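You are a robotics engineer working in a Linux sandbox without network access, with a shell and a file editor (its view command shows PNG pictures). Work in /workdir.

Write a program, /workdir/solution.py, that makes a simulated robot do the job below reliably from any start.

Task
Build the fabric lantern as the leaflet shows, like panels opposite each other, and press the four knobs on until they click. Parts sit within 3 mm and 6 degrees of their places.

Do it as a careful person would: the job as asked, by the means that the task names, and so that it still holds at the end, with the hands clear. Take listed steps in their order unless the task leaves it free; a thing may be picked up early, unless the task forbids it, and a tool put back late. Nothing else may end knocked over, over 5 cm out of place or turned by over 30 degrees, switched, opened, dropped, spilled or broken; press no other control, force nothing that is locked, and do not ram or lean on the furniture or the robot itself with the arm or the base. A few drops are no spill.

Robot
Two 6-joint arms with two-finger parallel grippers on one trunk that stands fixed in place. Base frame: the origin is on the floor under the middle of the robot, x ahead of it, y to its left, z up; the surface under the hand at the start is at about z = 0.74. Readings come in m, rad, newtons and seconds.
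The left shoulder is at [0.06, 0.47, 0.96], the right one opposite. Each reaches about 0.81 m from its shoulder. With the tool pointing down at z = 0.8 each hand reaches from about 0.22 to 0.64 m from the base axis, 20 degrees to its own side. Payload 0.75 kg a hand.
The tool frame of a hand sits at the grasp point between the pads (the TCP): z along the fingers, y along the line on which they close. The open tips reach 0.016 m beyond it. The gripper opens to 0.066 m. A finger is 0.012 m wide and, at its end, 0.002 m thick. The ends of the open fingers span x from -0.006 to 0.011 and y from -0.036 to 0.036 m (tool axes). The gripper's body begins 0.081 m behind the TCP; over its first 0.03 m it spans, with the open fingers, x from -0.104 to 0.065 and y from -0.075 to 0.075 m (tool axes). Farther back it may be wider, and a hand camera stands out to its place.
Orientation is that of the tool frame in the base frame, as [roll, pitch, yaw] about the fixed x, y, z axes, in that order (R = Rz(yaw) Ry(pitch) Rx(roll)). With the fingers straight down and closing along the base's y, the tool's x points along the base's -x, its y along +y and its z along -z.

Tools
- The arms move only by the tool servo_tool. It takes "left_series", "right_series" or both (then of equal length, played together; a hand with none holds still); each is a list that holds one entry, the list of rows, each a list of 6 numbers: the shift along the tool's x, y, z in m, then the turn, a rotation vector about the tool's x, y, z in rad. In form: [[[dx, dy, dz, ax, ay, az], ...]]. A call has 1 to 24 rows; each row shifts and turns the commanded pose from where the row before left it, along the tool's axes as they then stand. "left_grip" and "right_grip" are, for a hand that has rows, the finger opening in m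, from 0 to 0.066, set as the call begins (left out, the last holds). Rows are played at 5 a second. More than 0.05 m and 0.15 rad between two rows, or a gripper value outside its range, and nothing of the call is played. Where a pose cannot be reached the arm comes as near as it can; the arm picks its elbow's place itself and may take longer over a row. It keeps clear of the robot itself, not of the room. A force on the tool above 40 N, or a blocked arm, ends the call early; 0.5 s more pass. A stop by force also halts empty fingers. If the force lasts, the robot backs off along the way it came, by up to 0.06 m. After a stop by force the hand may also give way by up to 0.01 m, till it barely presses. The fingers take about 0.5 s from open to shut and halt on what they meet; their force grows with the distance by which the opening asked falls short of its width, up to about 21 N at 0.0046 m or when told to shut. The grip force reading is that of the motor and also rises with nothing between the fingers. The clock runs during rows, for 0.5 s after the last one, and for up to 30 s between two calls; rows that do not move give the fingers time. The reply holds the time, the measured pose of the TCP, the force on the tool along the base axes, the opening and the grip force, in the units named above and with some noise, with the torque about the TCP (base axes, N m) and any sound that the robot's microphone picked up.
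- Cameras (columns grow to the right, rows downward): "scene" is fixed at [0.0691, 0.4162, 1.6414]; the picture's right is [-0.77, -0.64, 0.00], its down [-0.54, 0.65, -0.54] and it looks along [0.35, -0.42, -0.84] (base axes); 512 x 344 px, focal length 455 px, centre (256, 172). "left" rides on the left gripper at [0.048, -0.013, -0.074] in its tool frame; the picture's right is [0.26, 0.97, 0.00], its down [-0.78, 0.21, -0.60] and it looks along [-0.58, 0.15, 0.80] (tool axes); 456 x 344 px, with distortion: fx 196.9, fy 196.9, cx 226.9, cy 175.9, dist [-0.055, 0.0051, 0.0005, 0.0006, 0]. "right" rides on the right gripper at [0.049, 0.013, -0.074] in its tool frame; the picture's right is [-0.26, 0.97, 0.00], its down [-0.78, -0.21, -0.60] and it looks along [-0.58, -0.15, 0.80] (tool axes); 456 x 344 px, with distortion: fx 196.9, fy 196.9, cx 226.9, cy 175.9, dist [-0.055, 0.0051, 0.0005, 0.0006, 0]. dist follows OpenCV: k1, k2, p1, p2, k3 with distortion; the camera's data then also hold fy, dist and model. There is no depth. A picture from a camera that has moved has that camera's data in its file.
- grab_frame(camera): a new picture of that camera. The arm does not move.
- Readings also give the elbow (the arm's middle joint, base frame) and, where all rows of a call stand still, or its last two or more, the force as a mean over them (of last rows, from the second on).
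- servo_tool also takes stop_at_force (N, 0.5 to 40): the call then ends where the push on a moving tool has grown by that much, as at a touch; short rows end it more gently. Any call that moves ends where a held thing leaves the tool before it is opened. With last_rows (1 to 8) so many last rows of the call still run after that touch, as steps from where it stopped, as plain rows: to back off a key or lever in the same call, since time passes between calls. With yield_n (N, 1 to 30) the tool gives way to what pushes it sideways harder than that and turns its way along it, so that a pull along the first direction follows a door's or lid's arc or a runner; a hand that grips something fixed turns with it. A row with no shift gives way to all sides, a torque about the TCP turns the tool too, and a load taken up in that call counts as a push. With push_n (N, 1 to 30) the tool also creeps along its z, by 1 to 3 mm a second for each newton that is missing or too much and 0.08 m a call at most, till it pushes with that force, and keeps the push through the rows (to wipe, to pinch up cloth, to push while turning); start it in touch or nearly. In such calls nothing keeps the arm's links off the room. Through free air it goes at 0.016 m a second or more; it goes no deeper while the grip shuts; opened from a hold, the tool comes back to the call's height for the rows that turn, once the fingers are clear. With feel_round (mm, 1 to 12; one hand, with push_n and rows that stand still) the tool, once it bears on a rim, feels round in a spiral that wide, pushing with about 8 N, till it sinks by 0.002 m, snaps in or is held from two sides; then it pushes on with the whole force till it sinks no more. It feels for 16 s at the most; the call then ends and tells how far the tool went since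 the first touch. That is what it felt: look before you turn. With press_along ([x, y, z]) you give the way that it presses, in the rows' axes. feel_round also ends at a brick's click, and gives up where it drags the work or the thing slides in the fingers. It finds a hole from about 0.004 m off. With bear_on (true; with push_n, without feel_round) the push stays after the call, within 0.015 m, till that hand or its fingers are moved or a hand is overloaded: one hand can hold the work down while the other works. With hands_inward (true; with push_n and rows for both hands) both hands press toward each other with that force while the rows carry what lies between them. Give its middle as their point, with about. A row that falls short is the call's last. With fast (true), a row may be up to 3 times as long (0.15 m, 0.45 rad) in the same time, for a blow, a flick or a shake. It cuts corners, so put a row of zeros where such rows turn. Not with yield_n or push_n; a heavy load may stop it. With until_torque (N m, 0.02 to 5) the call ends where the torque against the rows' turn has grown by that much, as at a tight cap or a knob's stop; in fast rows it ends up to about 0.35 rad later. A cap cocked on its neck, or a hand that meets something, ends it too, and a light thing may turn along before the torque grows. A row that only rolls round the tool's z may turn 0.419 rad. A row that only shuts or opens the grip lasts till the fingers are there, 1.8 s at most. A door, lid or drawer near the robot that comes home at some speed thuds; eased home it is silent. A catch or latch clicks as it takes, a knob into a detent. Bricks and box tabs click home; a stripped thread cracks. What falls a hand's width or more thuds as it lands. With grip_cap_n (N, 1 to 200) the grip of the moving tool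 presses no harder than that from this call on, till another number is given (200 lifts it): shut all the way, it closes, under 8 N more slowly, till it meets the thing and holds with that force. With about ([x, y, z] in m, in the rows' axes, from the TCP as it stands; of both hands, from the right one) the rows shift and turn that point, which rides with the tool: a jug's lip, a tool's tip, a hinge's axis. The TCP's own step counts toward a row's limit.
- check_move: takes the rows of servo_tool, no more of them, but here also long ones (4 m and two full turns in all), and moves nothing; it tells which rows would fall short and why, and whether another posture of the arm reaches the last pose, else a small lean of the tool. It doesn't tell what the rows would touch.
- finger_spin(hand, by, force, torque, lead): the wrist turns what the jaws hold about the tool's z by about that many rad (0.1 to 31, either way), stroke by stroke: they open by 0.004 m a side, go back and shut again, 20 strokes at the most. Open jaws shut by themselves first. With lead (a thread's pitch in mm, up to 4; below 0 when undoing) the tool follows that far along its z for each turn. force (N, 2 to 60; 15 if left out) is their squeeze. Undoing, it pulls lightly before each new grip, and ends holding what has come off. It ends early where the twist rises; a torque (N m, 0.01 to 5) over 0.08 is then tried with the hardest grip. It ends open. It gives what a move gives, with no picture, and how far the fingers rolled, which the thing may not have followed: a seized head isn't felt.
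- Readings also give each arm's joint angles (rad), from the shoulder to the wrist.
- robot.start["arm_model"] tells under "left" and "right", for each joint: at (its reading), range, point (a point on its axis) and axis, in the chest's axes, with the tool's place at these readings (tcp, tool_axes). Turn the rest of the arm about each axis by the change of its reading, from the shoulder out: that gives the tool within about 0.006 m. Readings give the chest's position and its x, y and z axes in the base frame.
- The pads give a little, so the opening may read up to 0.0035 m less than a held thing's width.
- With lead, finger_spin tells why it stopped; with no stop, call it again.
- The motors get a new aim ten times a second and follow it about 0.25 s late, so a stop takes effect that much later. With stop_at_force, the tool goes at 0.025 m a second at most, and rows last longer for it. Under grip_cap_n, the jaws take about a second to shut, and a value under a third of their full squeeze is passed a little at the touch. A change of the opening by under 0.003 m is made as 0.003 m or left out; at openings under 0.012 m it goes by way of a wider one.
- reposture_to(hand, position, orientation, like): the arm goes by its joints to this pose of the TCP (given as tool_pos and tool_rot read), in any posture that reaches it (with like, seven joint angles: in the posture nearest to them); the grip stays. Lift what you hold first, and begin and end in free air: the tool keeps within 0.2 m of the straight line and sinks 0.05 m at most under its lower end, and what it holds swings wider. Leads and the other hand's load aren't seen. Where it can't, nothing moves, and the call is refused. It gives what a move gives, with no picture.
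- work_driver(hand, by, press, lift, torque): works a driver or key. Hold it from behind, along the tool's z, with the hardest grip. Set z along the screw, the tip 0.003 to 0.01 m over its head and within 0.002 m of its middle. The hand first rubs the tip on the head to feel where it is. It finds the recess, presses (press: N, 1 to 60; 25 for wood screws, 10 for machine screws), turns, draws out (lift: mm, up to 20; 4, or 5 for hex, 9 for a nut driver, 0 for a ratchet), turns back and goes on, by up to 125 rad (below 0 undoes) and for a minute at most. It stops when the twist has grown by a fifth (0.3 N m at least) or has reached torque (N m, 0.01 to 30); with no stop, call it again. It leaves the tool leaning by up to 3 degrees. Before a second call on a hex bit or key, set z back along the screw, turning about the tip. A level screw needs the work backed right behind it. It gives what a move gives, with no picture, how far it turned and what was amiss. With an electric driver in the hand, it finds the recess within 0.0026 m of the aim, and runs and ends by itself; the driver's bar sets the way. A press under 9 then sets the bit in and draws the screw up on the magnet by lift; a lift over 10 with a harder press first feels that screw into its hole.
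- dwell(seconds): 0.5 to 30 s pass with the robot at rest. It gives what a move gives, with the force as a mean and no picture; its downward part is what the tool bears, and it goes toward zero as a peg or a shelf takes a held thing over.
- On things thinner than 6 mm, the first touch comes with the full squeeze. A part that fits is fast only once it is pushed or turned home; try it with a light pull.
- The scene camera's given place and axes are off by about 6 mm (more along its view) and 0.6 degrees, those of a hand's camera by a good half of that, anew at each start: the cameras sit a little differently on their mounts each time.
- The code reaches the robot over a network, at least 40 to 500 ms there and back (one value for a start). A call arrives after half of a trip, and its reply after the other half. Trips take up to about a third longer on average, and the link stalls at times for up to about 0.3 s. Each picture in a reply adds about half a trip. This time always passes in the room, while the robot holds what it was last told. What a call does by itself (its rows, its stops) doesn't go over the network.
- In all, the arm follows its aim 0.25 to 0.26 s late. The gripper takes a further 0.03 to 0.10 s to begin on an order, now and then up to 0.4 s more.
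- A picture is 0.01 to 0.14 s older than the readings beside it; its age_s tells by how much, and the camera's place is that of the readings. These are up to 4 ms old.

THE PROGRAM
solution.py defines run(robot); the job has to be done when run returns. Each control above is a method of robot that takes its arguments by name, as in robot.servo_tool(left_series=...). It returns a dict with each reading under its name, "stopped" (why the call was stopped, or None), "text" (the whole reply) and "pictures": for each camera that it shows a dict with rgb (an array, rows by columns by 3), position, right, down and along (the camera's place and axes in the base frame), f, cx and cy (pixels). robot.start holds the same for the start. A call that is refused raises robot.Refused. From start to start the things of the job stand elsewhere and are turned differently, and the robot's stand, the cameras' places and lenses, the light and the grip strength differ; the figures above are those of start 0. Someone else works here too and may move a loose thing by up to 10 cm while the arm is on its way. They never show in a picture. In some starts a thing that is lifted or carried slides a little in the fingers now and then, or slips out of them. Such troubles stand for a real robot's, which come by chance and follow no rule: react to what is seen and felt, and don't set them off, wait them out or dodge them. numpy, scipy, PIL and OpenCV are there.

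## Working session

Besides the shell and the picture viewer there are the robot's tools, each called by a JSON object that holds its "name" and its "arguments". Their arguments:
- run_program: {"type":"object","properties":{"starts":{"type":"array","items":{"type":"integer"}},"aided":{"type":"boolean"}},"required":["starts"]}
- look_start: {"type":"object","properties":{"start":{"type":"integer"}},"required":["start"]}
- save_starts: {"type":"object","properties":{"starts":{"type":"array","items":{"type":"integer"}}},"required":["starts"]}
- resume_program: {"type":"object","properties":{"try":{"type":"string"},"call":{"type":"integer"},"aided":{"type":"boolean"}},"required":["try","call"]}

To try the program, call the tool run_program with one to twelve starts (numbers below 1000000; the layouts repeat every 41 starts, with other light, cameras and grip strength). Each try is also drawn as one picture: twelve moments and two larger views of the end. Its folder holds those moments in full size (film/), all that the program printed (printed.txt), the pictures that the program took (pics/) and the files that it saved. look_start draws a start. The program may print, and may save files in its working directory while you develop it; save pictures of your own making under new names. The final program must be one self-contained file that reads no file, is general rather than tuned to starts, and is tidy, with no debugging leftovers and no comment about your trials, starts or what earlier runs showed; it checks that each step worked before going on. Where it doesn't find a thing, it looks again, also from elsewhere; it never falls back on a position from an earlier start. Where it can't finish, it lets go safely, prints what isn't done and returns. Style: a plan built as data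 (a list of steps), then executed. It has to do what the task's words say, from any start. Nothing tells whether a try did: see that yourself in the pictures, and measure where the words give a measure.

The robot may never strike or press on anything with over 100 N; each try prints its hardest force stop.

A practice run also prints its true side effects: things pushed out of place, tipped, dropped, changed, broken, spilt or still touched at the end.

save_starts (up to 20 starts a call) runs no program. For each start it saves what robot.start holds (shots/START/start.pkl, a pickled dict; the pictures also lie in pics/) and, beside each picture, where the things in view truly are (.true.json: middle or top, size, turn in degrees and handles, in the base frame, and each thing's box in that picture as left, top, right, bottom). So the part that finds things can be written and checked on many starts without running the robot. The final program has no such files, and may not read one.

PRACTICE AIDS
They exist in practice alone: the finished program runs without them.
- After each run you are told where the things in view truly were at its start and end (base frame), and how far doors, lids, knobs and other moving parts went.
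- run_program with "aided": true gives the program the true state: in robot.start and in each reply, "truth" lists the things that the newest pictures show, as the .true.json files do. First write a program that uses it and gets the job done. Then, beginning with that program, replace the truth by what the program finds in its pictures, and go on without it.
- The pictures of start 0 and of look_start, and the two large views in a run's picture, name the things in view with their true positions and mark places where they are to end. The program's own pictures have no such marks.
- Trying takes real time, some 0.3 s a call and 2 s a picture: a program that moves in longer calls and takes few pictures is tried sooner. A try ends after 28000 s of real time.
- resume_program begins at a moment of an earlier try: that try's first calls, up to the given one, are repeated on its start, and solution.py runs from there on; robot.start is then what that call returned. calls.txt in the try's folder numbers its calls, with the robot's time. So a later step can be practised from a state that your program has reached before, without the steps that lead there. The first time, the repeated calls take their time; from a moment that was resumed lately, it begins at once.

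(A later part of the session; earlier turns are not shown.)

View /workdir/v/a.png

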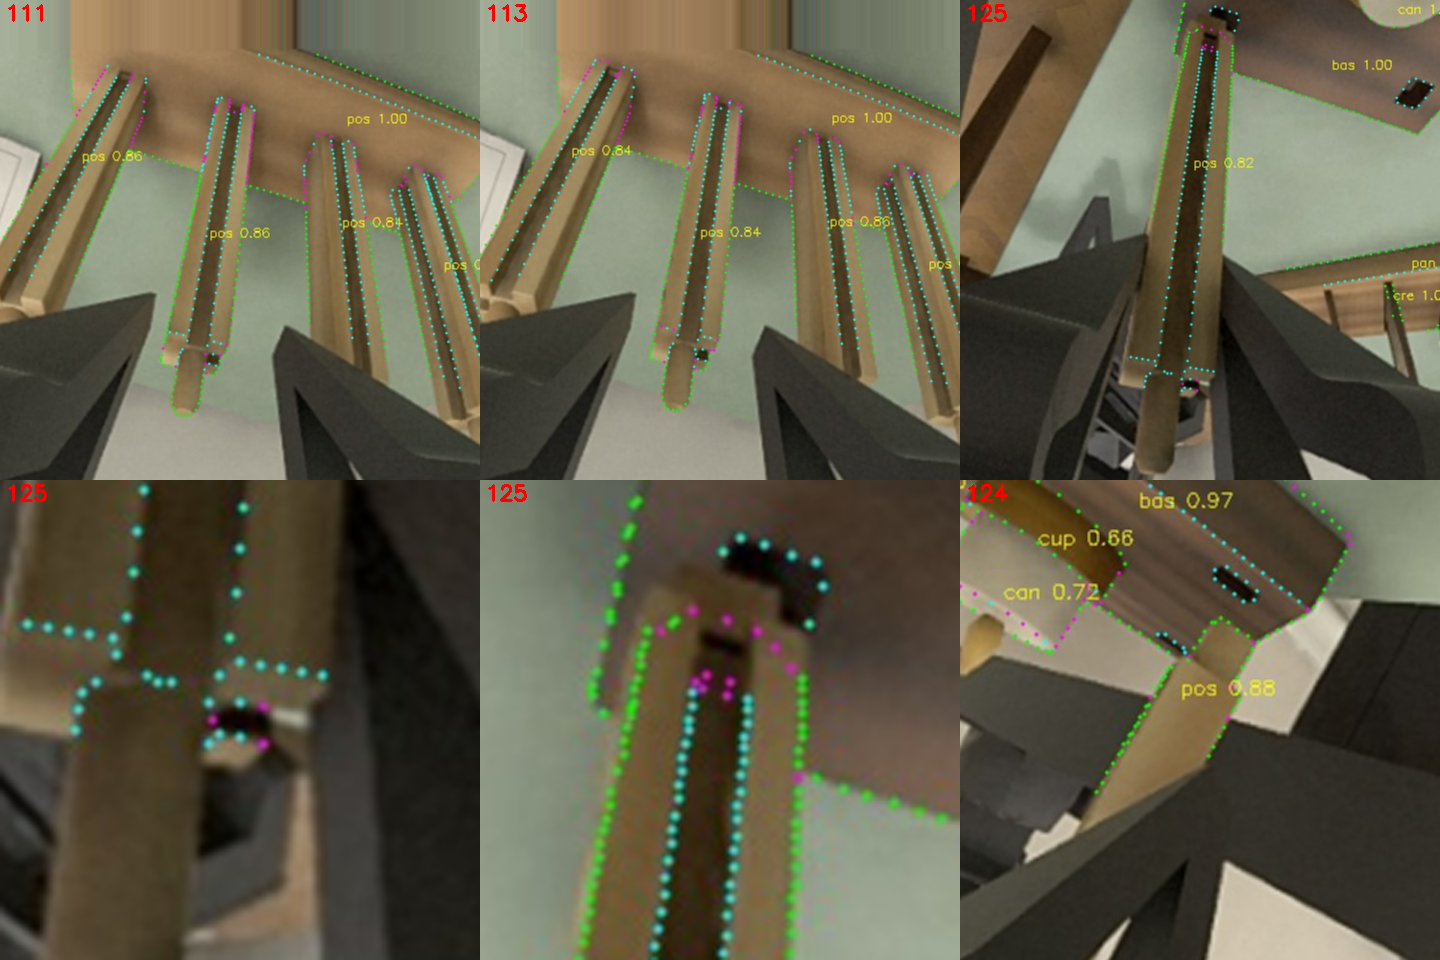

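```bash
cd /workdir && wc -l src/*.py && cat src/a_geometry.py src/b_shapes.py
```

```text
  166 src/a_geometry.py
  150 src/b_shapes.py
   98 src/c_picture.py
  256 src/d_frames.py
   97 src/e_finding.py
  202 src/f_world.py
  284 src/g_arm.py
  142 src/h_planning.py
  332 src/i_builder.py
   46 src/j_plan.py
 1773 total
"""Builds the fabric lantern with two soft arms and their hand cameras.

Every picture is matched against solid models of the parts. One Kalman filter holds the poses of the
parts together with the errors of the arms and cameras, so looking at the work also calibrates the robot.
The job itself is the list PLAN at the end of this file. Shapes are given in mm, all else in m and rad.
"""
import functools
import itertools
from collections import namedtuple

import cv2
import numpy as np
from numpy.linalg import norm
from scipy.optimize import linear_sum_assignment
from scipy.sparse.csgraph import dijkstra
from scipy.spatial import ConvexHull
from scipy.spatial.distance import cdist
from scipy.spatial.transform import Rotation

MM = 0.001
TABLE = 0.74
QUARTER = np.pi / 2
DOWN = np.array([0, 0, -1.0])
RANDOM = np.random.default_rng(0)


class Trouble(Exception):
    """An action did not work out; the step may be tried again."""


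# ---------------------------------------------------------------------------------------------- geometry

def pose(shift=(0, 0, 0), turn=(0, 0, 0)):
    """A 4 x 4 pose from a shift and a rotation vector."""
    T = np.eye(4)
    T[:3, :3] = cv2.Rodrigues(np.array(turn, float))[0]
    T[:3, 3] = shift
    return T


def turn_x(angle):
    return pose(turn=(angle, 0, 0))


def turn_y(angle):
    return pose(turn=(0, angle, 0))


def turn_z(angle):
    return pose(turn=(0, 0, angle))


def up(height):
    return pose((0, 0, height))


def nudge(twist):
    return pose(twist[:3], twist[3:])


def twist_of(T):
    """The inverse of nudge."""
    if np.trace(T) > 3.9999:
        turn = np.array([T[2, 1] - T[1, 2], T[0, 2] - T[2, 0], T[1, 0] - T[0, 1]]) / 2
    else:
        turn = cv2.Rodrigues(T[:3, :3])[0].ravel()
    return np.concatenate([T[:3, 3], turn])


def inv(T):
    U = np.eye(4)
    U[:3, :3] = T[:3, :3].T
    U[:3, 3] = -T[:3, 3] @ T[:3, :3]
    return U


def apply(T, points):
    return np.asarray(points) @ T[:3, :3].T + T[:3, 3]


def adjoint(T):
    """Carries a twist from the frame T into the frame that T is given in."""
    x, y, z = T[:3, 3]
    A = np.zeros((6, 6))
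    A[:3, :3] = A[3:, 3:] = T[:3, :3]
    A[:3, 3:] = np.array([[0, -z, y], [z, 0, -x], [-y, x, 0]]) @ T[:3, :3]
    return A


def unit(v):
    return v / np.maximum(norm(v, axis=-1, keepdims=True), 1e-12)


def between(A, B, share):
    return A @ nudge(share * twist_of(inv(A) @ B))


def heading(T):
    return np.arctan2(T[1, 0] - T[0, 1], T[0, 0] + T[1, 1])


def tilt(T):
    return np.arccos(np.clip(T[2, 2], -1, 1))


def on_table(x, y, yaw=0.0):
    return pose((x, y, TABLE), (0, 0, yaw))


# -------------------------------------------------------------------------------------------- kinematics

UPPER_ARM, FOREARM, HAND, ELBOW_BEND = 0.30586, 0.3, 0.1998, 0.19598
JOINT_LOW = np.array([-1.2, -1.2, 0.6, -1.9, 0.2, -2.95])
JOINT_HIGH = np.array([1.7, 1.18, 2.6, 1.9, 2.13, 2.95])
TOOL_DOWN = turn_y(np.pi)


def shoulder(side):
    """side is +1 for the left arm and -1 for the right."""
    return np.array([0.06, 0.47 * side, 0.96])


def arm_frames(side, q, stretch=(0, 0)):
    """The poses of the forearm (at the elbow) and of the tool."""
    upper = pose(shoulder(side), (0, 0, -side * q[0])) @ turn_y(q[1] + ELBOW_BEND)
    fore = upper @ pose((0, 0, UPPER_ARM + stretch[0]), (0, q[2] - ELBOW_BEND, 0))
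    wrist = fore @ pose((0, 0, FOREARM + stretch[1]), (0, 0, -side * q[3])) @ turn_y(q[4])
    return fore, wrist @ pose((0, 0, HAND), (0, 0, -side * q[5]))


def forward(side, q):
    return arm_frames(side, q)[1]


def inverse(side, T, stretch=(0, 0)):
    """The joint angles for a tool pose; the elbow is straight where the pose is too far away."""
    upper, fore = UPPER_ARM + stretch[0], FOREARM + stretch[1]
    wrist = T[:3, 3] - HAND * T[:3, 2] - shoulder(side)
    span = np.clip(norm(wrist), 0.05, upper + fore - 1e-6)
    swing = np.arctan2(wrist[1], wrist[0])
    lean = np.arccos(unit(wrist)[2]) - np.arccos((upper**2 + span**2 - fore**2) / (2 * upper * span))
    bend = np.arccos((span**2 - upper**2 - fore**2) / (2 * upper * fore))
    M = turn_y(-lean - bend) @ turn_z(-swing) @ T
    return np.array([-side * swing, lean - ELBOW_BEND, bend + ELBOW_BEND, -side * np.arctan2(M[1, 2], M[0, 2]),
                     tilt(M), -side * np.arctan2(M[2, 1], -M[2, 0])])


def within_limits(q):
    return np.all(q > JOINT_LOW) and np.all(q < JOINT_HIGH)


def derivative(function, x):
    """The twists, in its own frame, by which the pose function(x) moves with each entry of x."""
    back = inv(function(x))
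    return np.array([twist_of(back @ function(x + step)) for step in 1e-6 * np.eye(len(x))]).T * 1e6


def gravity_load(side, q):
    """Roughly the torque of the arm's own weight on each joint."""
    pitch = q[1] + q[2]
    hand = 0.7 * (np.sin(pitch) * np.cos(q[4]) + np.cos(pitch) * np.sin(q[4]) * np.cos(q[3]))
    elbow = 3.3 * np.sin(pitch) + hand
    roll = -0.7 * np.sin(pitch) * np.sin(q[4]) * np.sin(q[3])
    wrist = 0.7 * (np.cos(pitch) * np.sin(q[4]) + np.sin(pitch) * np.cos(q[4]) * np.cos(q[3]))
    return np.array([0, 6.0 * np.sin(q[1] + ELBOW_BEND) + elbow, elbow, roll, wrist, 0])


# ------------------------------------------------------------------------------------------------ shapes

GREEN, BLACK, WALNUT, PALE, RED, BRASS, WHITE, CREAM, LIGHT = range(9)
TENON, SOCKET, BASE_TOP, POST_LENGTH, PIN, PLATE, HANDLE = 16, 50, 24, 140, 19, 8, 50


def box(x, y, low, high, at=(0, 0), bevel=0):
    """The corners of a box with half widths x and y."""
    corners = np.array(list(itertools.product((-1, 1), repeat=3)))
    half = np.array([x, y, (high - low) / 2])
    cuts = bevel * (1 - np.eye(3)) if bevel else [0]
    return np.vstack([corners * (half - cut) for cut in cuts]) + [*at, (high + low) / 2]


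def lathe(*profile, at=(0, 0), sides=16):
    """The corners of an upright round body with the given (radius, height) profile."""
    angles = (np.arange(sides) + 0.5) * 2 * np.pi / sides
    grow = 1 / np.sinc(1 / sides) ** 2
    return np.array([[at[0] + grow * r * np.cos(a), at[1] + grow * r * np.sin(a), z]
                     for r, z in profile for a in angles])


class Solid:
    """A convex body with convex holes. A rough one hides things, but its outline is not measured."""

    def __init__(self, material, *corners, holes=(), rough=False):
        self.material, self.rough = material, rough
        self.holes = [Solid(material, hole) for hole in holes]
        self.corners = np.vstack(corners) * MM
        self.middle = (self.corners.min(0) + self.corners.max(0)) / 2
        self.half, self.radius = np.ptp(self.corners, axis=0) / 2, norm(self.corners - self.middle, axis=1).max()
        hull = ConvexHull(self.corners)
        self.planes, face = np.unique(hull.equations.round(7), axis=0, return_inverse=True)
        face = face.ravel()
        self.edges = np.array([[*np.delete(hull.simplices[i], k), face[i], face[j]]
                               for (i, k), j in np.ndenumerate(hull.neighbors) if face[i] < face[j]])

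    def heights(self, points):
        """How far points lie outside of each face."""
        return points @ self.planes[:, :3].T + self.planes[:, 3]

    def crossing(self, eye, rays):
        """The nearness (1 / depth) at which rays enter and leave, and the face they enter by."""
        height = self.heights(eye) + 1e-12
        near = rays @ (self.planes[:, :3].T / -height)
        entering = np.where(height > 0, near, np.inf)
        return entering.min(1), np.where(height < 0, near, 0).max(1).clip(0), entering.argmin(1)

    def hit(self, eye, rays):
        """The nearness of the surface along rays (0 for a miss) and its normal (0 inside a hole)."""
        near, far, face = self.crossing(eye, rays)
        normal = self.planes[face, :3]
        for hole in self.holes:
            enter, leave, _ = hole.crossing(eye, rays)
            inside = (enter * 1.0001 >= near) & (near > leave)
            near[inside], normal[inside] = leave[inside], 0
        return np.where((near > far * 1.0001) & (near < np.inf), near, 0), normal

    def edges_from(self, eye):
        """The ends of the edges that may show from the eye: outline, sharp creases and rims of holes."""
        front = self.heights(eye) > 0
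        a, b = self.edges[:, 2:].T
        show = (front[a] != front[b]) | (front[a] & self.sharp())
        return np.vstack([self.corners[self.edges[show, :2]]] +
                         [hole.corners[hole.edges[hole.sharp(), :2]] for hole in self.holes])

    def sharp(self):
        return (self.planes[self.edges[:, 2], :3] * self.planes[self.edges[:, 3], :3]).sum(1) < 0.3

    def wire(self, step):
        """Points along all edges."""
        return np.vstack([np.linspace(a, b, int(norm(b - a) / step) + 2) for a, b in self.corners[self.edges[:, :2]]])


class Kind:
    """A rigid shape that looks the same in `folds` turns about its z axis (0: in any turn)."""

    def __init__(self, name, folds, *solids, step=6 * MM):
        self.name, self.folds, self.solids = name, folds, solids
        wire = np.vstack([solid.wire(step) for solid in solids])
        self.points = wire[np.unique((wire / step * 2).round(), axis=0, return_index=True)[1]]
        self.middle = (wire.min(0) + wire.max(0)) / 2
        self.radius = norm(wire - self.middle, axis=1).max()


Body = namedtuple("Body", "kind pose")


def gap(one, other, enough):
    """Roughly the free distance between two bodies, up to what is enough."""
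    if norm(apply(one.pose, one.kind.middle) - apply(other.pose, other.kind.middle)) > (
            one.kind.radius + other.kind.radius + max(enough, 0)):
        return enough
    for a, b in ((one, other), (other, one)):
        points = apply(inv(b.pose) @ a.pose, a.kind.points)
        for solid in b.kind.solids:
            near = points[(abs(points - solid.middle) < solid.half + enough).all(1)]
            enough = solid.heights(near).max(1).min(initial=enough)
    return enough


CORNERS = [(-SOCKET, -SOCKET), (SOCKET, -SOCKET), (SOCKET, SOCKET), (-SOCKET, SOCKET)]
BASE = Kind("base", 4, Solid(WALNUT, box(68, 68, 0, BASE_TOP), holes=[
    lathe((23, 18), (23, BASE_TOP), sides=24), *(box(6.4, 6.4, 7, BASE_TOP, at) for at in CORNERS)]))
CUP = Kind("cup", 0, Solid(BRASS, lathe((20, 0), (22, 2), (22, 20), sides=24),
                           holes=[lathe((18.7, 3), (18.7, 20), sides=24)]))
CANDLE = Kind("candle", 0, Solid(WHITE, lathe((16, 0), (17.9, 2), (17.9, 38.5), sides=24)),
              Solid(BRASS, lathe((2, 38.5), (5, 46), (1, 59), sides=6), rough=True))
KNOB = Kind("knob", 0, Solid(RED, lathe((10, 0), (10.8, 2), (10.8, 14), (6, 17), (1, 18)),
                             holes=[lathe((4.5, 0), (4.5, 12), sides=8)]))
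POST = Kind("post", 1,
            Solid(PALE, box(9, 9, 0, POST_LENGTH),
                  holes=[box(2.25, 3, 0, POST_LENGTH, (6.75, 0)), box(3, 2.25, 0, POST_LENGTH, (0, 6.75))]),
            Solid(PALE, box(6, 6, 1.2 - TENON, 0), box(4.8, 4.8, -TENON, 0)),
            Solid(PALE, lathe((4, POST_LENGTH), (4, POST_LENGTH + 15.5), (2.6, POST_LENGTH + PIN), sides=12)))
RED_PANEL, CREAM_PANEL = PANELS = tuple(
    Kind(name, 2, Solid(WALNUT, box(45, 2.5, 0, 139, bevel=0.8), holes=[box(37, 2.5, 8, 131)]),
         Solid(fabric, box(37, 0.5, 8, 131)))
    for name, fabric in (("red panel", RED), ("cream panel", CREAM)))
TOP = Kind("top frame", 2,
           Solid(WALNUT, box(68, 68, 0, PLATE), holes=[
               box(37, 37, 0, PLATE), *(lathe((4.7, 0), (4.7, PLATE), at=at, sides=12) for at in CORNERS)]),
           Solid(PALE, lathe((4.9, -36), (4.9, 36), at=(HANDLE, 0), sides=12)[:, ::-1]),
           *(Solid(PALE, lathe((9, PLATE), (6, 46), at=(50 * end, 0), sides=8),
                   box(6, 5, 45, 56, (42 * end, 0)), rough=True) for end in (-1, 1)))
POST_RACK = Kind("post rack", 2, Solid(PALE, box(105, 30, 0, 24)))
PANEL_RACK = Kind("panel rack", 2, Solid(PALE, box(100, 55, 0, 24)))
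STAND = Kind("robot's stand", 1, Solid(BLACK, box(200, 620, 40, 112, (-10, 0)), rough=True), step=0.05)
WORK_SPACE = Kind("work space", 4, Solid(GREEN, box(120, 120, 0, 220), rough=True), step=0.05)
FOREARM_SHAPE = Kind("forearm", 1, Solid(BLACK, box(38, 38, -30, 330), rough=True), step=0.025)
GRIPPER_BODY = Kind("gripper", 1, Solid(BLACK, box(33, 76, -112, -74), rough=True),
                    Solid(BLACK, box(18, 30, -120, -62, (52, 0)), rough=True),
                    Solid(BLACK, box(38, 28, -150, -81, (-68, 0)), rough=True),
                    Solid(BLACK, box(38, 42, -220, -100), rough=True), step=0.012)
FINGER_HULL = [(-3.5, 0, 17), (8.5, 0, 17), (-3.5, 3, 17), (8.5, 3.5, 17), (-21.5, 4, -35), (-21.5, 22, -35),
               (16, 18, -18), (28, 4, -42), (28, 30, -42), (-30, 4, -70), (-30, 32, -70), (28, 32, -70), (28, 8, -70)]
FINGER_EDGES = [(-2.2, 0, 16.4), (-20.47, 5.05, -35), (7.7, 0, 16.4), (7.6, 2.53, 16.4), (14.72, 16.99, -18)]
GRIP_POINT = pose((2.7 * MM, 0, 14 * MM))


def finger_shapes(corners, opening, rough):
    finger = np.array(corners) + [0, opening / MM / 2, 0]
    return Kind("fingers", 1, *(Solid(BLACK, finger * [1, sign, 1], rough=rough) for sign in (1, -1)))


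@functools.lru_cache(maxsize=None)
def finger_hull(opening_mm):
    return finger_shapes(FINGER_HULL, max(opening_mm, 0) * MM, True)
```

```bash
cd /workdir && cat src/c_picture.py src/d_frames.py
```

```text
# ---------------------------------------------------------------------------------------------- pictures

# Colours relative to the table, as logarithms of red / green, green / blue and brightness:
# the material, the means, the spreads, and the correlations of the pairs 0-1, 0-2 and 1-2.
COLOURS = [
    (GREEN, (0.001, 0.013, -0.19), (0.020, 0.022, 0.19), (0.24, -0.12, -0.47)),
    (GREEN, (0.002, -0.010, 0.05), (0.011, 0.016, 0.10), (-0.31, 0.21, -0.53)),
    (BLACK, (0.114, -0.037, -1.40), (0.030, 0.039, 0.22), (-0.14, -0.20, -0.24)),
    (WALNUT, (0.315, 0.082, -0.94), (0.058, 0.064, 0.29), (0.49, -0.27, -0.70)),
    (WALNUT, (0.305, 0.021, -0.57), (0.049, 0.056, 0.20), (0.91, -0.56, -0.62)),
    (PALE, (0.330, 0.298, -0.57), (0.032, 0.053, 0.24), (0.40, -0.47, -0.57)),
    (PALE, (0.348, 0.226, -0.26), (0.022, 0.030, 0.21), (0.37, -0.55, -0.12)),
    (RED, (0.925, -0.007, -0.68), (0.184, 0.069, 0.35), (0.30, -0.37, -0.86)),
    (RED, (1.449, 0.019, -1.50), (0.366, 0.101, 0.33), (-0.62, -0.74, 0.24)),
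    (BRASS, (0.360, 0.763, -0.39), (0.050, 0.100, 0.28), (0.89, -0.80, -0.73)),
    (BRASS, (0.435, 1.164, -1.05), (0.155, 0.384, 0.37), (0.89, -0.78, -0.75)),
    (WHITE, (0.124, 0.011, 0.13), (0.017, 0.049, 0.31), (-0.46, 0.46, -0.92)),
    (CREAM, (0.251, 0.152, -0.58), (0.050, 0.049, 0.24), (0.74, -0.63, -0.67)),
]
LENS = np.array([-0.055, 0.0051, 0.0005, 0.0006, 0])
STEPS = np.arange(-9, 9.1, 0.5)


def blur(image, sigma):
    return cv2.GaussianBlur(image, (0, 0), sigma)


def sample(image, pixels, how=cv2.INTER_LINEAR):
    """The image's values at an array of pixels, shaped (n, 2) or (m, n, 2)."""
    grid = np.float32(pixels.reshape(len(pixels), -1, 2))
    values = cv2.remap(image, grid, None, how, borderMode=cv2.BORDER_REPLICATE)
    return values.reshape(pixels.shape[:-1] + image.shape[2:])


class Picture:
    """A picture with its lens and, in cues, a map for each material of how much a pixel looks like it."""

    def __init__(self, data, table_colour):
        self.rgb = blur(np.float32(data["rgb"]), 0.7)
        self.size = np.array(self.rgb.shape[1::-1])
        self.focal, self.centre = data["f"], np.array([data["cx"], data["cy"]]) - 0.5
        self.lens = np.array(data.get("dist", LENS), float)
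        colour = blur(self.rgb, 0.5) + 6
        red, green, blue = cv2.split(colour)
        greenish = (green > 1.05 * red) & (green > 1.06 * blue) & (green > 70)
        self.table_colour = np.median(colour[greenish], 0) if greenish.mean() > 0.04 else table_colour
        red, green, blue = cv2.split(np.log(colour / np.float32(self.table_colour)))
        self.features = np.dstack([red - green, green - blue, (red + green + blue) / 3])
        odds = np.zeros((LIGHT, *red.shape), np.float32)
        for material, mean, spread, (ab, ac, bc) in COLOURS:
            root = np.linalg.cholesky(np.array([[1, ab, ac], [ab, 1, bc], [ac, bc, 1]]) * np.outer(spread, spread))
            off = cv2.transform(self.features - np.float32(mean), np.linalg.inv(root))
            odds[material] += (1 + cv2.transform(off * off, np.ones((1, 3))) / 7) ** -5 / np.prod(np.diag(root))
        self.cues = np.concatenate([odds / (odds.sum(0) + 1e-9), self.features[None, ..., 2]])

    def project(self, points):
        depth = np.maximum(points[..., 2], 1e-3)
        x, y = (points[..., 0] / depth).clip(-3, 3), (points[..., 1] / depth).clip(-3, 3)
        k1, k2, p1, p2 = self.lens[:4]
        r = np.minimum(x * x + y * y, 4)
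        gain = 1 + r * (k1 + k2 * r) + 2 * (p1 * y + p2 * x)
        return np.stack([x * gain + p2 * r, y * gain + p1 * r], -1) * self.focal + self.centre

    def rays(self, pixels):
        rays = np.ones((len(pixels), 3))
        rays[:, :2] = (pixels - self.centre) / self.focal
        for _ in range(5):
            rays[:, :2] += (pixels - self.project(rays)) * 1.08 / self.focal
        return rays

    def shows(self, pixels, border=3):
        return np.all((pixels > border) & (pixels < self.size - 1 - border), -1)

    def cue(self, materials, pixels):
        """The value of each pixel in the map of its own material."""
        pixels = pixels.clip(0, self.size - 1)
        pixels[..., 1] += self.size[1] * materials
        return sample(self.cues.reshape(-1, self.size[0]), pixels)

    def edges_across(self, pixels, normals, materials):
        """For each of the STEPS along each normal: the exact offset of an edge there, how sure it is
        that there is one, and by how much the likeness to the material falls across it."""
        steps = np.arange(STEPS[0] - 2, STEPS[-1] + 2.1, 0.5)
        line = pixels[:, None] + steps[:, None] * normals[:, None]
        along = normals[:, None, ::-1] * [1, -1]
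        left, middle, right = (sample(self.rgb, line + k * along, cv2.INTER_CUBIC) for k in (-1.2, 0, 1.2))
        colour = (left + middle + right) / 3
        slope = norm(colour[:, 4:-2] - colour[:, 2:-4], axis=2)
        before, here, after = slope[:, :-2], slope[:, 1:-1], slope[:, 2:]
        contrast = (here**2 - 0.5 * ((left - right)[:, 4:-4] ** 2).sum(2)).clip(0)
        cue = self.cue(materials[:, None], line)
        green = sample(self.cues[GREEN], line) * (materials[:, None] != LIGHT)
        fall, greening = cue[:, :-8] - cue[:, 8:], green[:, 8:] - green[:, :-8]
        sure = contrast / (contrast + 30) * (0.65 + fall + greening).clip(0, 1) * ((here >= before) & (here > after))
        bend = np.minimum(before - 2 * here + after, -1e-6)
        return (STEPS + 0.25 * ((before - after) / bend).clip(-1, 1), sure,
                np.maximum(fall, greening * (cue.max(1)[:, None] > 0.3)))

# ------------------------------------------------------------------------------------- model of the scene

def spread(across, height, lean, yaw):
    """Standard deviations of a pose from lengths in mm and angles in rad."""
    return np.array([across * MM, across * MM, height * MM, lean, lean, yaw])


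class Frame:
    """A pose relative to a parent frame, with its share of the filter's state."""

    def __init__(self, world, parent, local, deviation):
        self.world, self.parent, self.local = world, parent, local
        self.slot = world.allot(self, deviation)

    @property
    def pose(self):
        return self.parent.pose @ self.local if self.parent else self.local

    def own_motion(self):
        return np.eye(6)

    def motion(self):
        """The frame's twist in the robot's base frame for each entry of the state."""
        J = self.parent.motion() if self.parent else np.zeros((6, len(self.world.covariance)))
        J[:, self.slot] = adjoint(self.pose) @ self.own_motion()
        return J

    def correct(self, change):
        self.local = self.local @ nudge(change)

    def rides_on(self, frame):
        return self is frame or (self.parent is not None and self.parent.rides_on(frame))

    def loosen(self, deviation, about=None):
        """Admits that the frame may have moved; the deviations hold in the world pose `about`."""
        A = np.diag(deviation) if about is None else adjoint(inv(self.pose) @ about) * deviation
        self.world.covariance[self.slot, self.slot] += A @ A.T

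    def attach(self, parent, deviation, local=None, about=None):
        """Makes the frame ride on a new parent, where it is now or at the given local pose."""
        if local is None:
            local = inv(parent.pose) @ self.pose if parent else self.pose
        self.parent, self.local = parent, local
        self.world.fade(self, 0)
        self.loosen(deviation, about)


class Thing(Frame):
    def __init__(self, world, kind, parent, local, deviation):
        super().__init__(world, parent, local, deviation)
        self.kind, self.seen, self.sightings, self.misses = kind, -1, 0, 0
        self.clues, self.identified, self.seat = np.zeros(4), kind not in (POST, *PANELS), None

    @property
    def middle(self):
        return apply(self.pose, self.kind.middle)

    @property
    def body(self):
        return Body(self.kind, self.pose)

    @property
    def holder(self):
        return next((arm for arm in self.world.arms if arm.held is self), None)

    def rename_sides(self, turn):
        """Turns the frame within the thing, which stays where it is, and so does what rides on it."""
        A, P = adjoint(inv(turn)), self.world.covariance
        self.local = self.local @ turn
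        P[self.slot] = A @ P[self.slot]
        P[:, self.slot] = P[:, self.slot] @ A.T
        for rider in self.world.things:
            if rider.parent is self:
                rider.local = inv(turn) @ rider.local

    def play(self, shift, turn):
        """Deviations for a move within the support, and the pose in which they hold."""
        if self.holder:
            return np.array([shift * MM, 0.05 * shift * MM, shift * MM, 0.2 * turn, 2 * turn, 0.2 * turn]), self.parent.pose @ GRIP_POINT
        if self.parent:
            return spread(shift, shift, turn, turn * (self.kind.folds > 0)), self.pose @ pose(self.kind.middle)
        return spread(shift, 0, 0, turn * (self.kind.folds > 0 or tilt(self.pose) > 0.5)), pose(self.middle)


Outline = namedtuple("Outline", "points directions materials weights share")
Match = namedtuple("Match", "pose information quality colour count share")


def cast(bodies, rays):
    """What rays from the origin meet first: its nearness, body, material, normal and roughness."""
    count = len(rays)
    near, owner, material = np.zeros(count), np.full(count, -1), np.full(count, GREEN)
    normal, rough = np.zeros((count, 3)), np.zeros(count, bool)
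    directions = unit(rays)
    for number, (kind, T) in enumerate(bodies):
        eye = inv(T)[:3, 3]
        for solid in kind.solids:
            middle = apply(T, solid.middle)
            tangent = middle @ middle - solid.radius**2
            some = np.flatnonzero(directions @ middle > (np.sqrt(tangent) if tangent > 0 else -1))
            if len(some):
                nearness, normals = solid.hit(eye, rays[some] @ T[:3, :3])
                first = nearness > near[some]
                some = some[first]
                near[some], normal[some] = nearness[first], normals[first] @ T[:3, :3].T
                owner[some], material[some], rough[some] = number, solid.material, solid.rough
    return near, owner, material, normal, rough


def in_view(picture, camera, bodies, points):
    """The pixels of points for a camera pose, and whether each of them shows."""
    back = inv(camera)
    points = apply(back, points)
    pixels = picture.project(points)
    shows = picture.shows(pixels, 8) & (points[:, 2] > 0.02)
    shows[shows] = cast([Body(kind, back @ T) for kind, T in bodies], points[shows])[0] < 1.001
    return pixels, shows


def best_draw(score, slopes, start, widest, finest):
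    """The draw from a standard normal distribution with the best score(draws, width), in ever narrower rounds.

    The slopes tell how far a draw moves the points of an outline; widths are such moves in pixels.
    """
    best, width = start[None], min(norm(slopes) / np.sqrt(len(slopes)) * 2, widest)
    for number in itertools.count():
        narrow = np.linalg.inv((4 if number else 0.5) * np.eye(6) + slopes.T @ slopes * 2 / len(slopes) / width**2)
        steps = RANDOM.normal(size=(250 if number else 600, 6)) @ np.linalg.cholesky(narrow).T
        draws = np.vstack([np.zeros(6), best, RANDOM.choice(best, len(steps)) + steps])
        width /= 2
        best = draws[np.argsort(-score(draws, width))[:10]]
        if width < finest:
            return best[0]


def edge_score(sure, slopes, start, draws, width):
    """The log odds of draws, from how sure an edge is at each of the STEPS across each point of an outline."""
    kernel = np.exp(-0.5 * ((STEPS[:, None] - STEPS) / max(width, 0.6)) ** 2)
    table = np.pad((sure**3 @ kernel**3) ** (1 / 3), ((0, 0), (1, 1)))
    steps = (2 * ((draws - start) @ slopes.T - STEPS[0]) + 1.5).clip(0, len(STEPS) + 1).astype(int)
    return 2 * table[np.arange(len(table)), steps].sum(1) - 0.5 * (draws**2).sum(1)


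class Matcher:
    """Fits one shape to a picture. All poses are in the camera's frame; others are the bodies around it."""

    def __init__(self, picture, upward, kind, others, riders=()):
        self.picture, self.upward, self.kind, self.others, self.riders = picture, upward, kind, others, riders

    def bodies(self, X):
        return [Body(self.kind, X), *(Body(kind, X @ T) for kind, T in self.riders), *self.others]

    def place(self, X, points, directions):
        """The pixels of edge points and the normals of the edges there."""
        pixels = self.picture.project(apply(X, points))
        along = unit(self.picture.project(apply(X, points + 1e-5 * directions)) - pixels)
        return pixels, along[:, ::-1] * [1, -1]

    def outline(self, X):
        """Points on those edges that should show; their material lies against the normal.

        The points of one edge share their errors, so they weigh the less the more they are.
        """
        eye = inv(X)[:3, 3]
        ends = np.vstack([solid.edges_from(eye) for solid in self.kind.solids if not solid.rough])
        sights = unit(ends - eye)
        length = norm(sights[:, 1] - sights[:, 0], axis=1) * self.picture.focal
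        counts = np.where(length > 0.7, np.maximum(length / 3, 1), 0).astype(int)
        if not counts.any():
            return None
        shares = np.concatenate([(np.arange(n) + 0.5) / n for n in counts if n])
        starts, spans = np.repeat(ends[:, 0], counts, 0), np.repeat(ends[:, 1] - ends[:, 0], counts, 0)
        points, directions = starts + shares[:, None] * spans, unit(spans)
        unhidden = cast([Body(self.kind, X)], apply(X, points))[0] < 1.002
        pixels, normals = self.place(X, points, directions)
        keep = unhidden & self.picture.shows(pixels) & (apply(X, points)[:, 2] > 0.02)
        if keep.sum() < 6:
            return None
        edge = np.repeat(range(len(counts)), counts)
        points, directions, pixels, normals, edge = (each[keep] for each in (points, directions, pixels, normals, edge))
        probes = np.vstack([pixels + k * normals for k in (-2, -0.5, 0.5, 2)])
        near, owner, material, facing, rough = (
            a.reshape(4, len(points), *a.shape[1:]) for a in cast(self.bodies(X), self.picture.rays(probes)))
        depth = apply(X, points)[:, 2]
        clear = ~((owner > 0) & (near * (depth - 0.008) > 1)).any(0)
        shade = np.where(facing.any(2), 0.6 + 0.4 * (facing @ self.upward), 0.2)
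        even = (material[0] == material[1]) & (material[2] == material[3]) & ~rough.any(0)
        border = (material[1] != material[2])
        step = shade[1] - shade[2]
        crease = ~border & (abs(step) > 0.3) & (abs(shade[0] - shade[3] - step) < 0.2)
        flip = np.where(border, owner[1] != 0, step < 0)
        materials = np.where(border, np.where(flip, material[2], material[1]), LIGHT)
        directions[flip] *= -1
        keep = clear & even & (border | crease) & (owner[1:3] == 0).any(0)
        if keep.sum() < 6:
            return None
        weights = np.where(border, 1, 0.5) / (1 + np.bincount(edge, keep)[edge] / 8)
        return Outline(points[keep], directions[keep], materials[keep], weights[keep], clear.sum() / unhidden.sum())

    def slopes(self, X, points, normals):
        """How far each point moves along its normal, in pixels, for each twist of the shape."""
        moved = np.array([apply(X @ nudge(step), points) for step in np.vstack([np.zeros(6), 1e-6 * np.eye(6)])])
        pixels = self.picture.project(moved)
        return ((pixels[1:] - pixels[0]) * normals).sum(2).T * 1e6

    def search_by_colour(self, X, outline, root):
        """The draw that lays the outline on its material; root turns draws into twists."""
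        some = RANDOM.permutation(len(outline.points))[:100]
        points, directions, materials, weights = (each[some] for each in outline[:4])
        _, normals = self.place(X, points, directions)

        def score(draws, width):
            twists = draws @ root.T
            moved = points + twists[:, None, :3] + np.cross(twists[:, None, 3:], points)
            pixels = self.picture.project(np.float32(apply(X, moved)))
            falls = [self.picture.cue(materials, pixels - k * normals) - self.picture.cue(materials, pixels + k * normals)
                     for k in (1.5, np.clip(width / 2, 3, 8))]
            return np.clip(falls, -0.2, 0.8).mean(0) @ weights / weights.sum() - 0.004 * (draws**2).sum(1)
        return best_draw(score, self.slopes(X, points, normals) @ root, np.zeros(6), np.inf, 1)

    def fit(self, X, covariance):
        """The best match near the pose X, or None where too little of the shape can be seen."""
        outline = self.outline(X)
        if outline is None:
            return None
        root, draw = np.linalg.cholesky(covariance + 1e-12 * np.eye(6)), np.zeros(6)
        if ((self.slopes(X, outline.points, self.place(X, *outline[:2])[1]) @ root) ** 2).sum(1).mean() > 2.5**2:
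            draw = self.search_by_colour(X, outline, root)
            outline = self.outline(X @ nudge(root @ draw)) or outline
        for first in (True, False):
            start, Y = draw, X @ nudge(root @ draw)
            pixels, normals = self.place(Y, *outline[:2])
            offsets, sure, fall = self.picture.edges_across(pixels, normals, outline.materials)
            slopes = self.slopes(Y, outline.points, normals)
            J, noise = slopes @ root, np.hypot(0.4, 0.3 * MM * self.picture.focal / apply(Y, outline.points)[:, 2])
            if first:
                draw = best_draw(functools.partial(edge_score, sure * outline.weights[:, None], J, start), J, start, 3, 0.5)
            for scale in (2, 1.5, 1.2, 1.2):
                misses = (offsets - (J @ (draw - start))[:, None]) / noise[:, None]
                trust = sure / (1 + (misses / scale / 1.3) ** 2) ** 2
                best = np.arange(len(J)), trust.argmax(1)
                weight = outline.weights * trust[best] / noise**2
                draw = np.linalg.solve(np.eye(6) + J.T * weight @ J, J.T @ (weight * (offsets[best] + J @ start)))
        found = outline.weights * (2 * sure[best]).clip(0, 1) * (abs(misses[best]) < 2) / outline.weights.sum()
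        self.last = outline, found
        return Match(X @ nudge(root @ draw), slopes.T * weight @ slopes, found.sum(), found[fall[best] > 0.15].sum(),
                     outline.weights.sum(), outline.share)

    def likeness(self, X):
        """How well the picture's colours agree within the shape's outline, and how well around it."""
        pixels = self.picture.project(apply(X, self.kind.points))
        pixels = RANDOM.uniform(*np.clip([pixels.min(0) - 6, pixels.max(0) + 6], 0, self.picture.size - 1), (600, 2))
        _, owner, material, _, rough = cast(self.bodies(X), self.picture.rays(pixels))
        cue = self.picture.cue(material, pixels)
        return [cue[part].sum() / max(part.sum(), 1) for part in ((owner == 0) & ~rough, owner < 0)]
```

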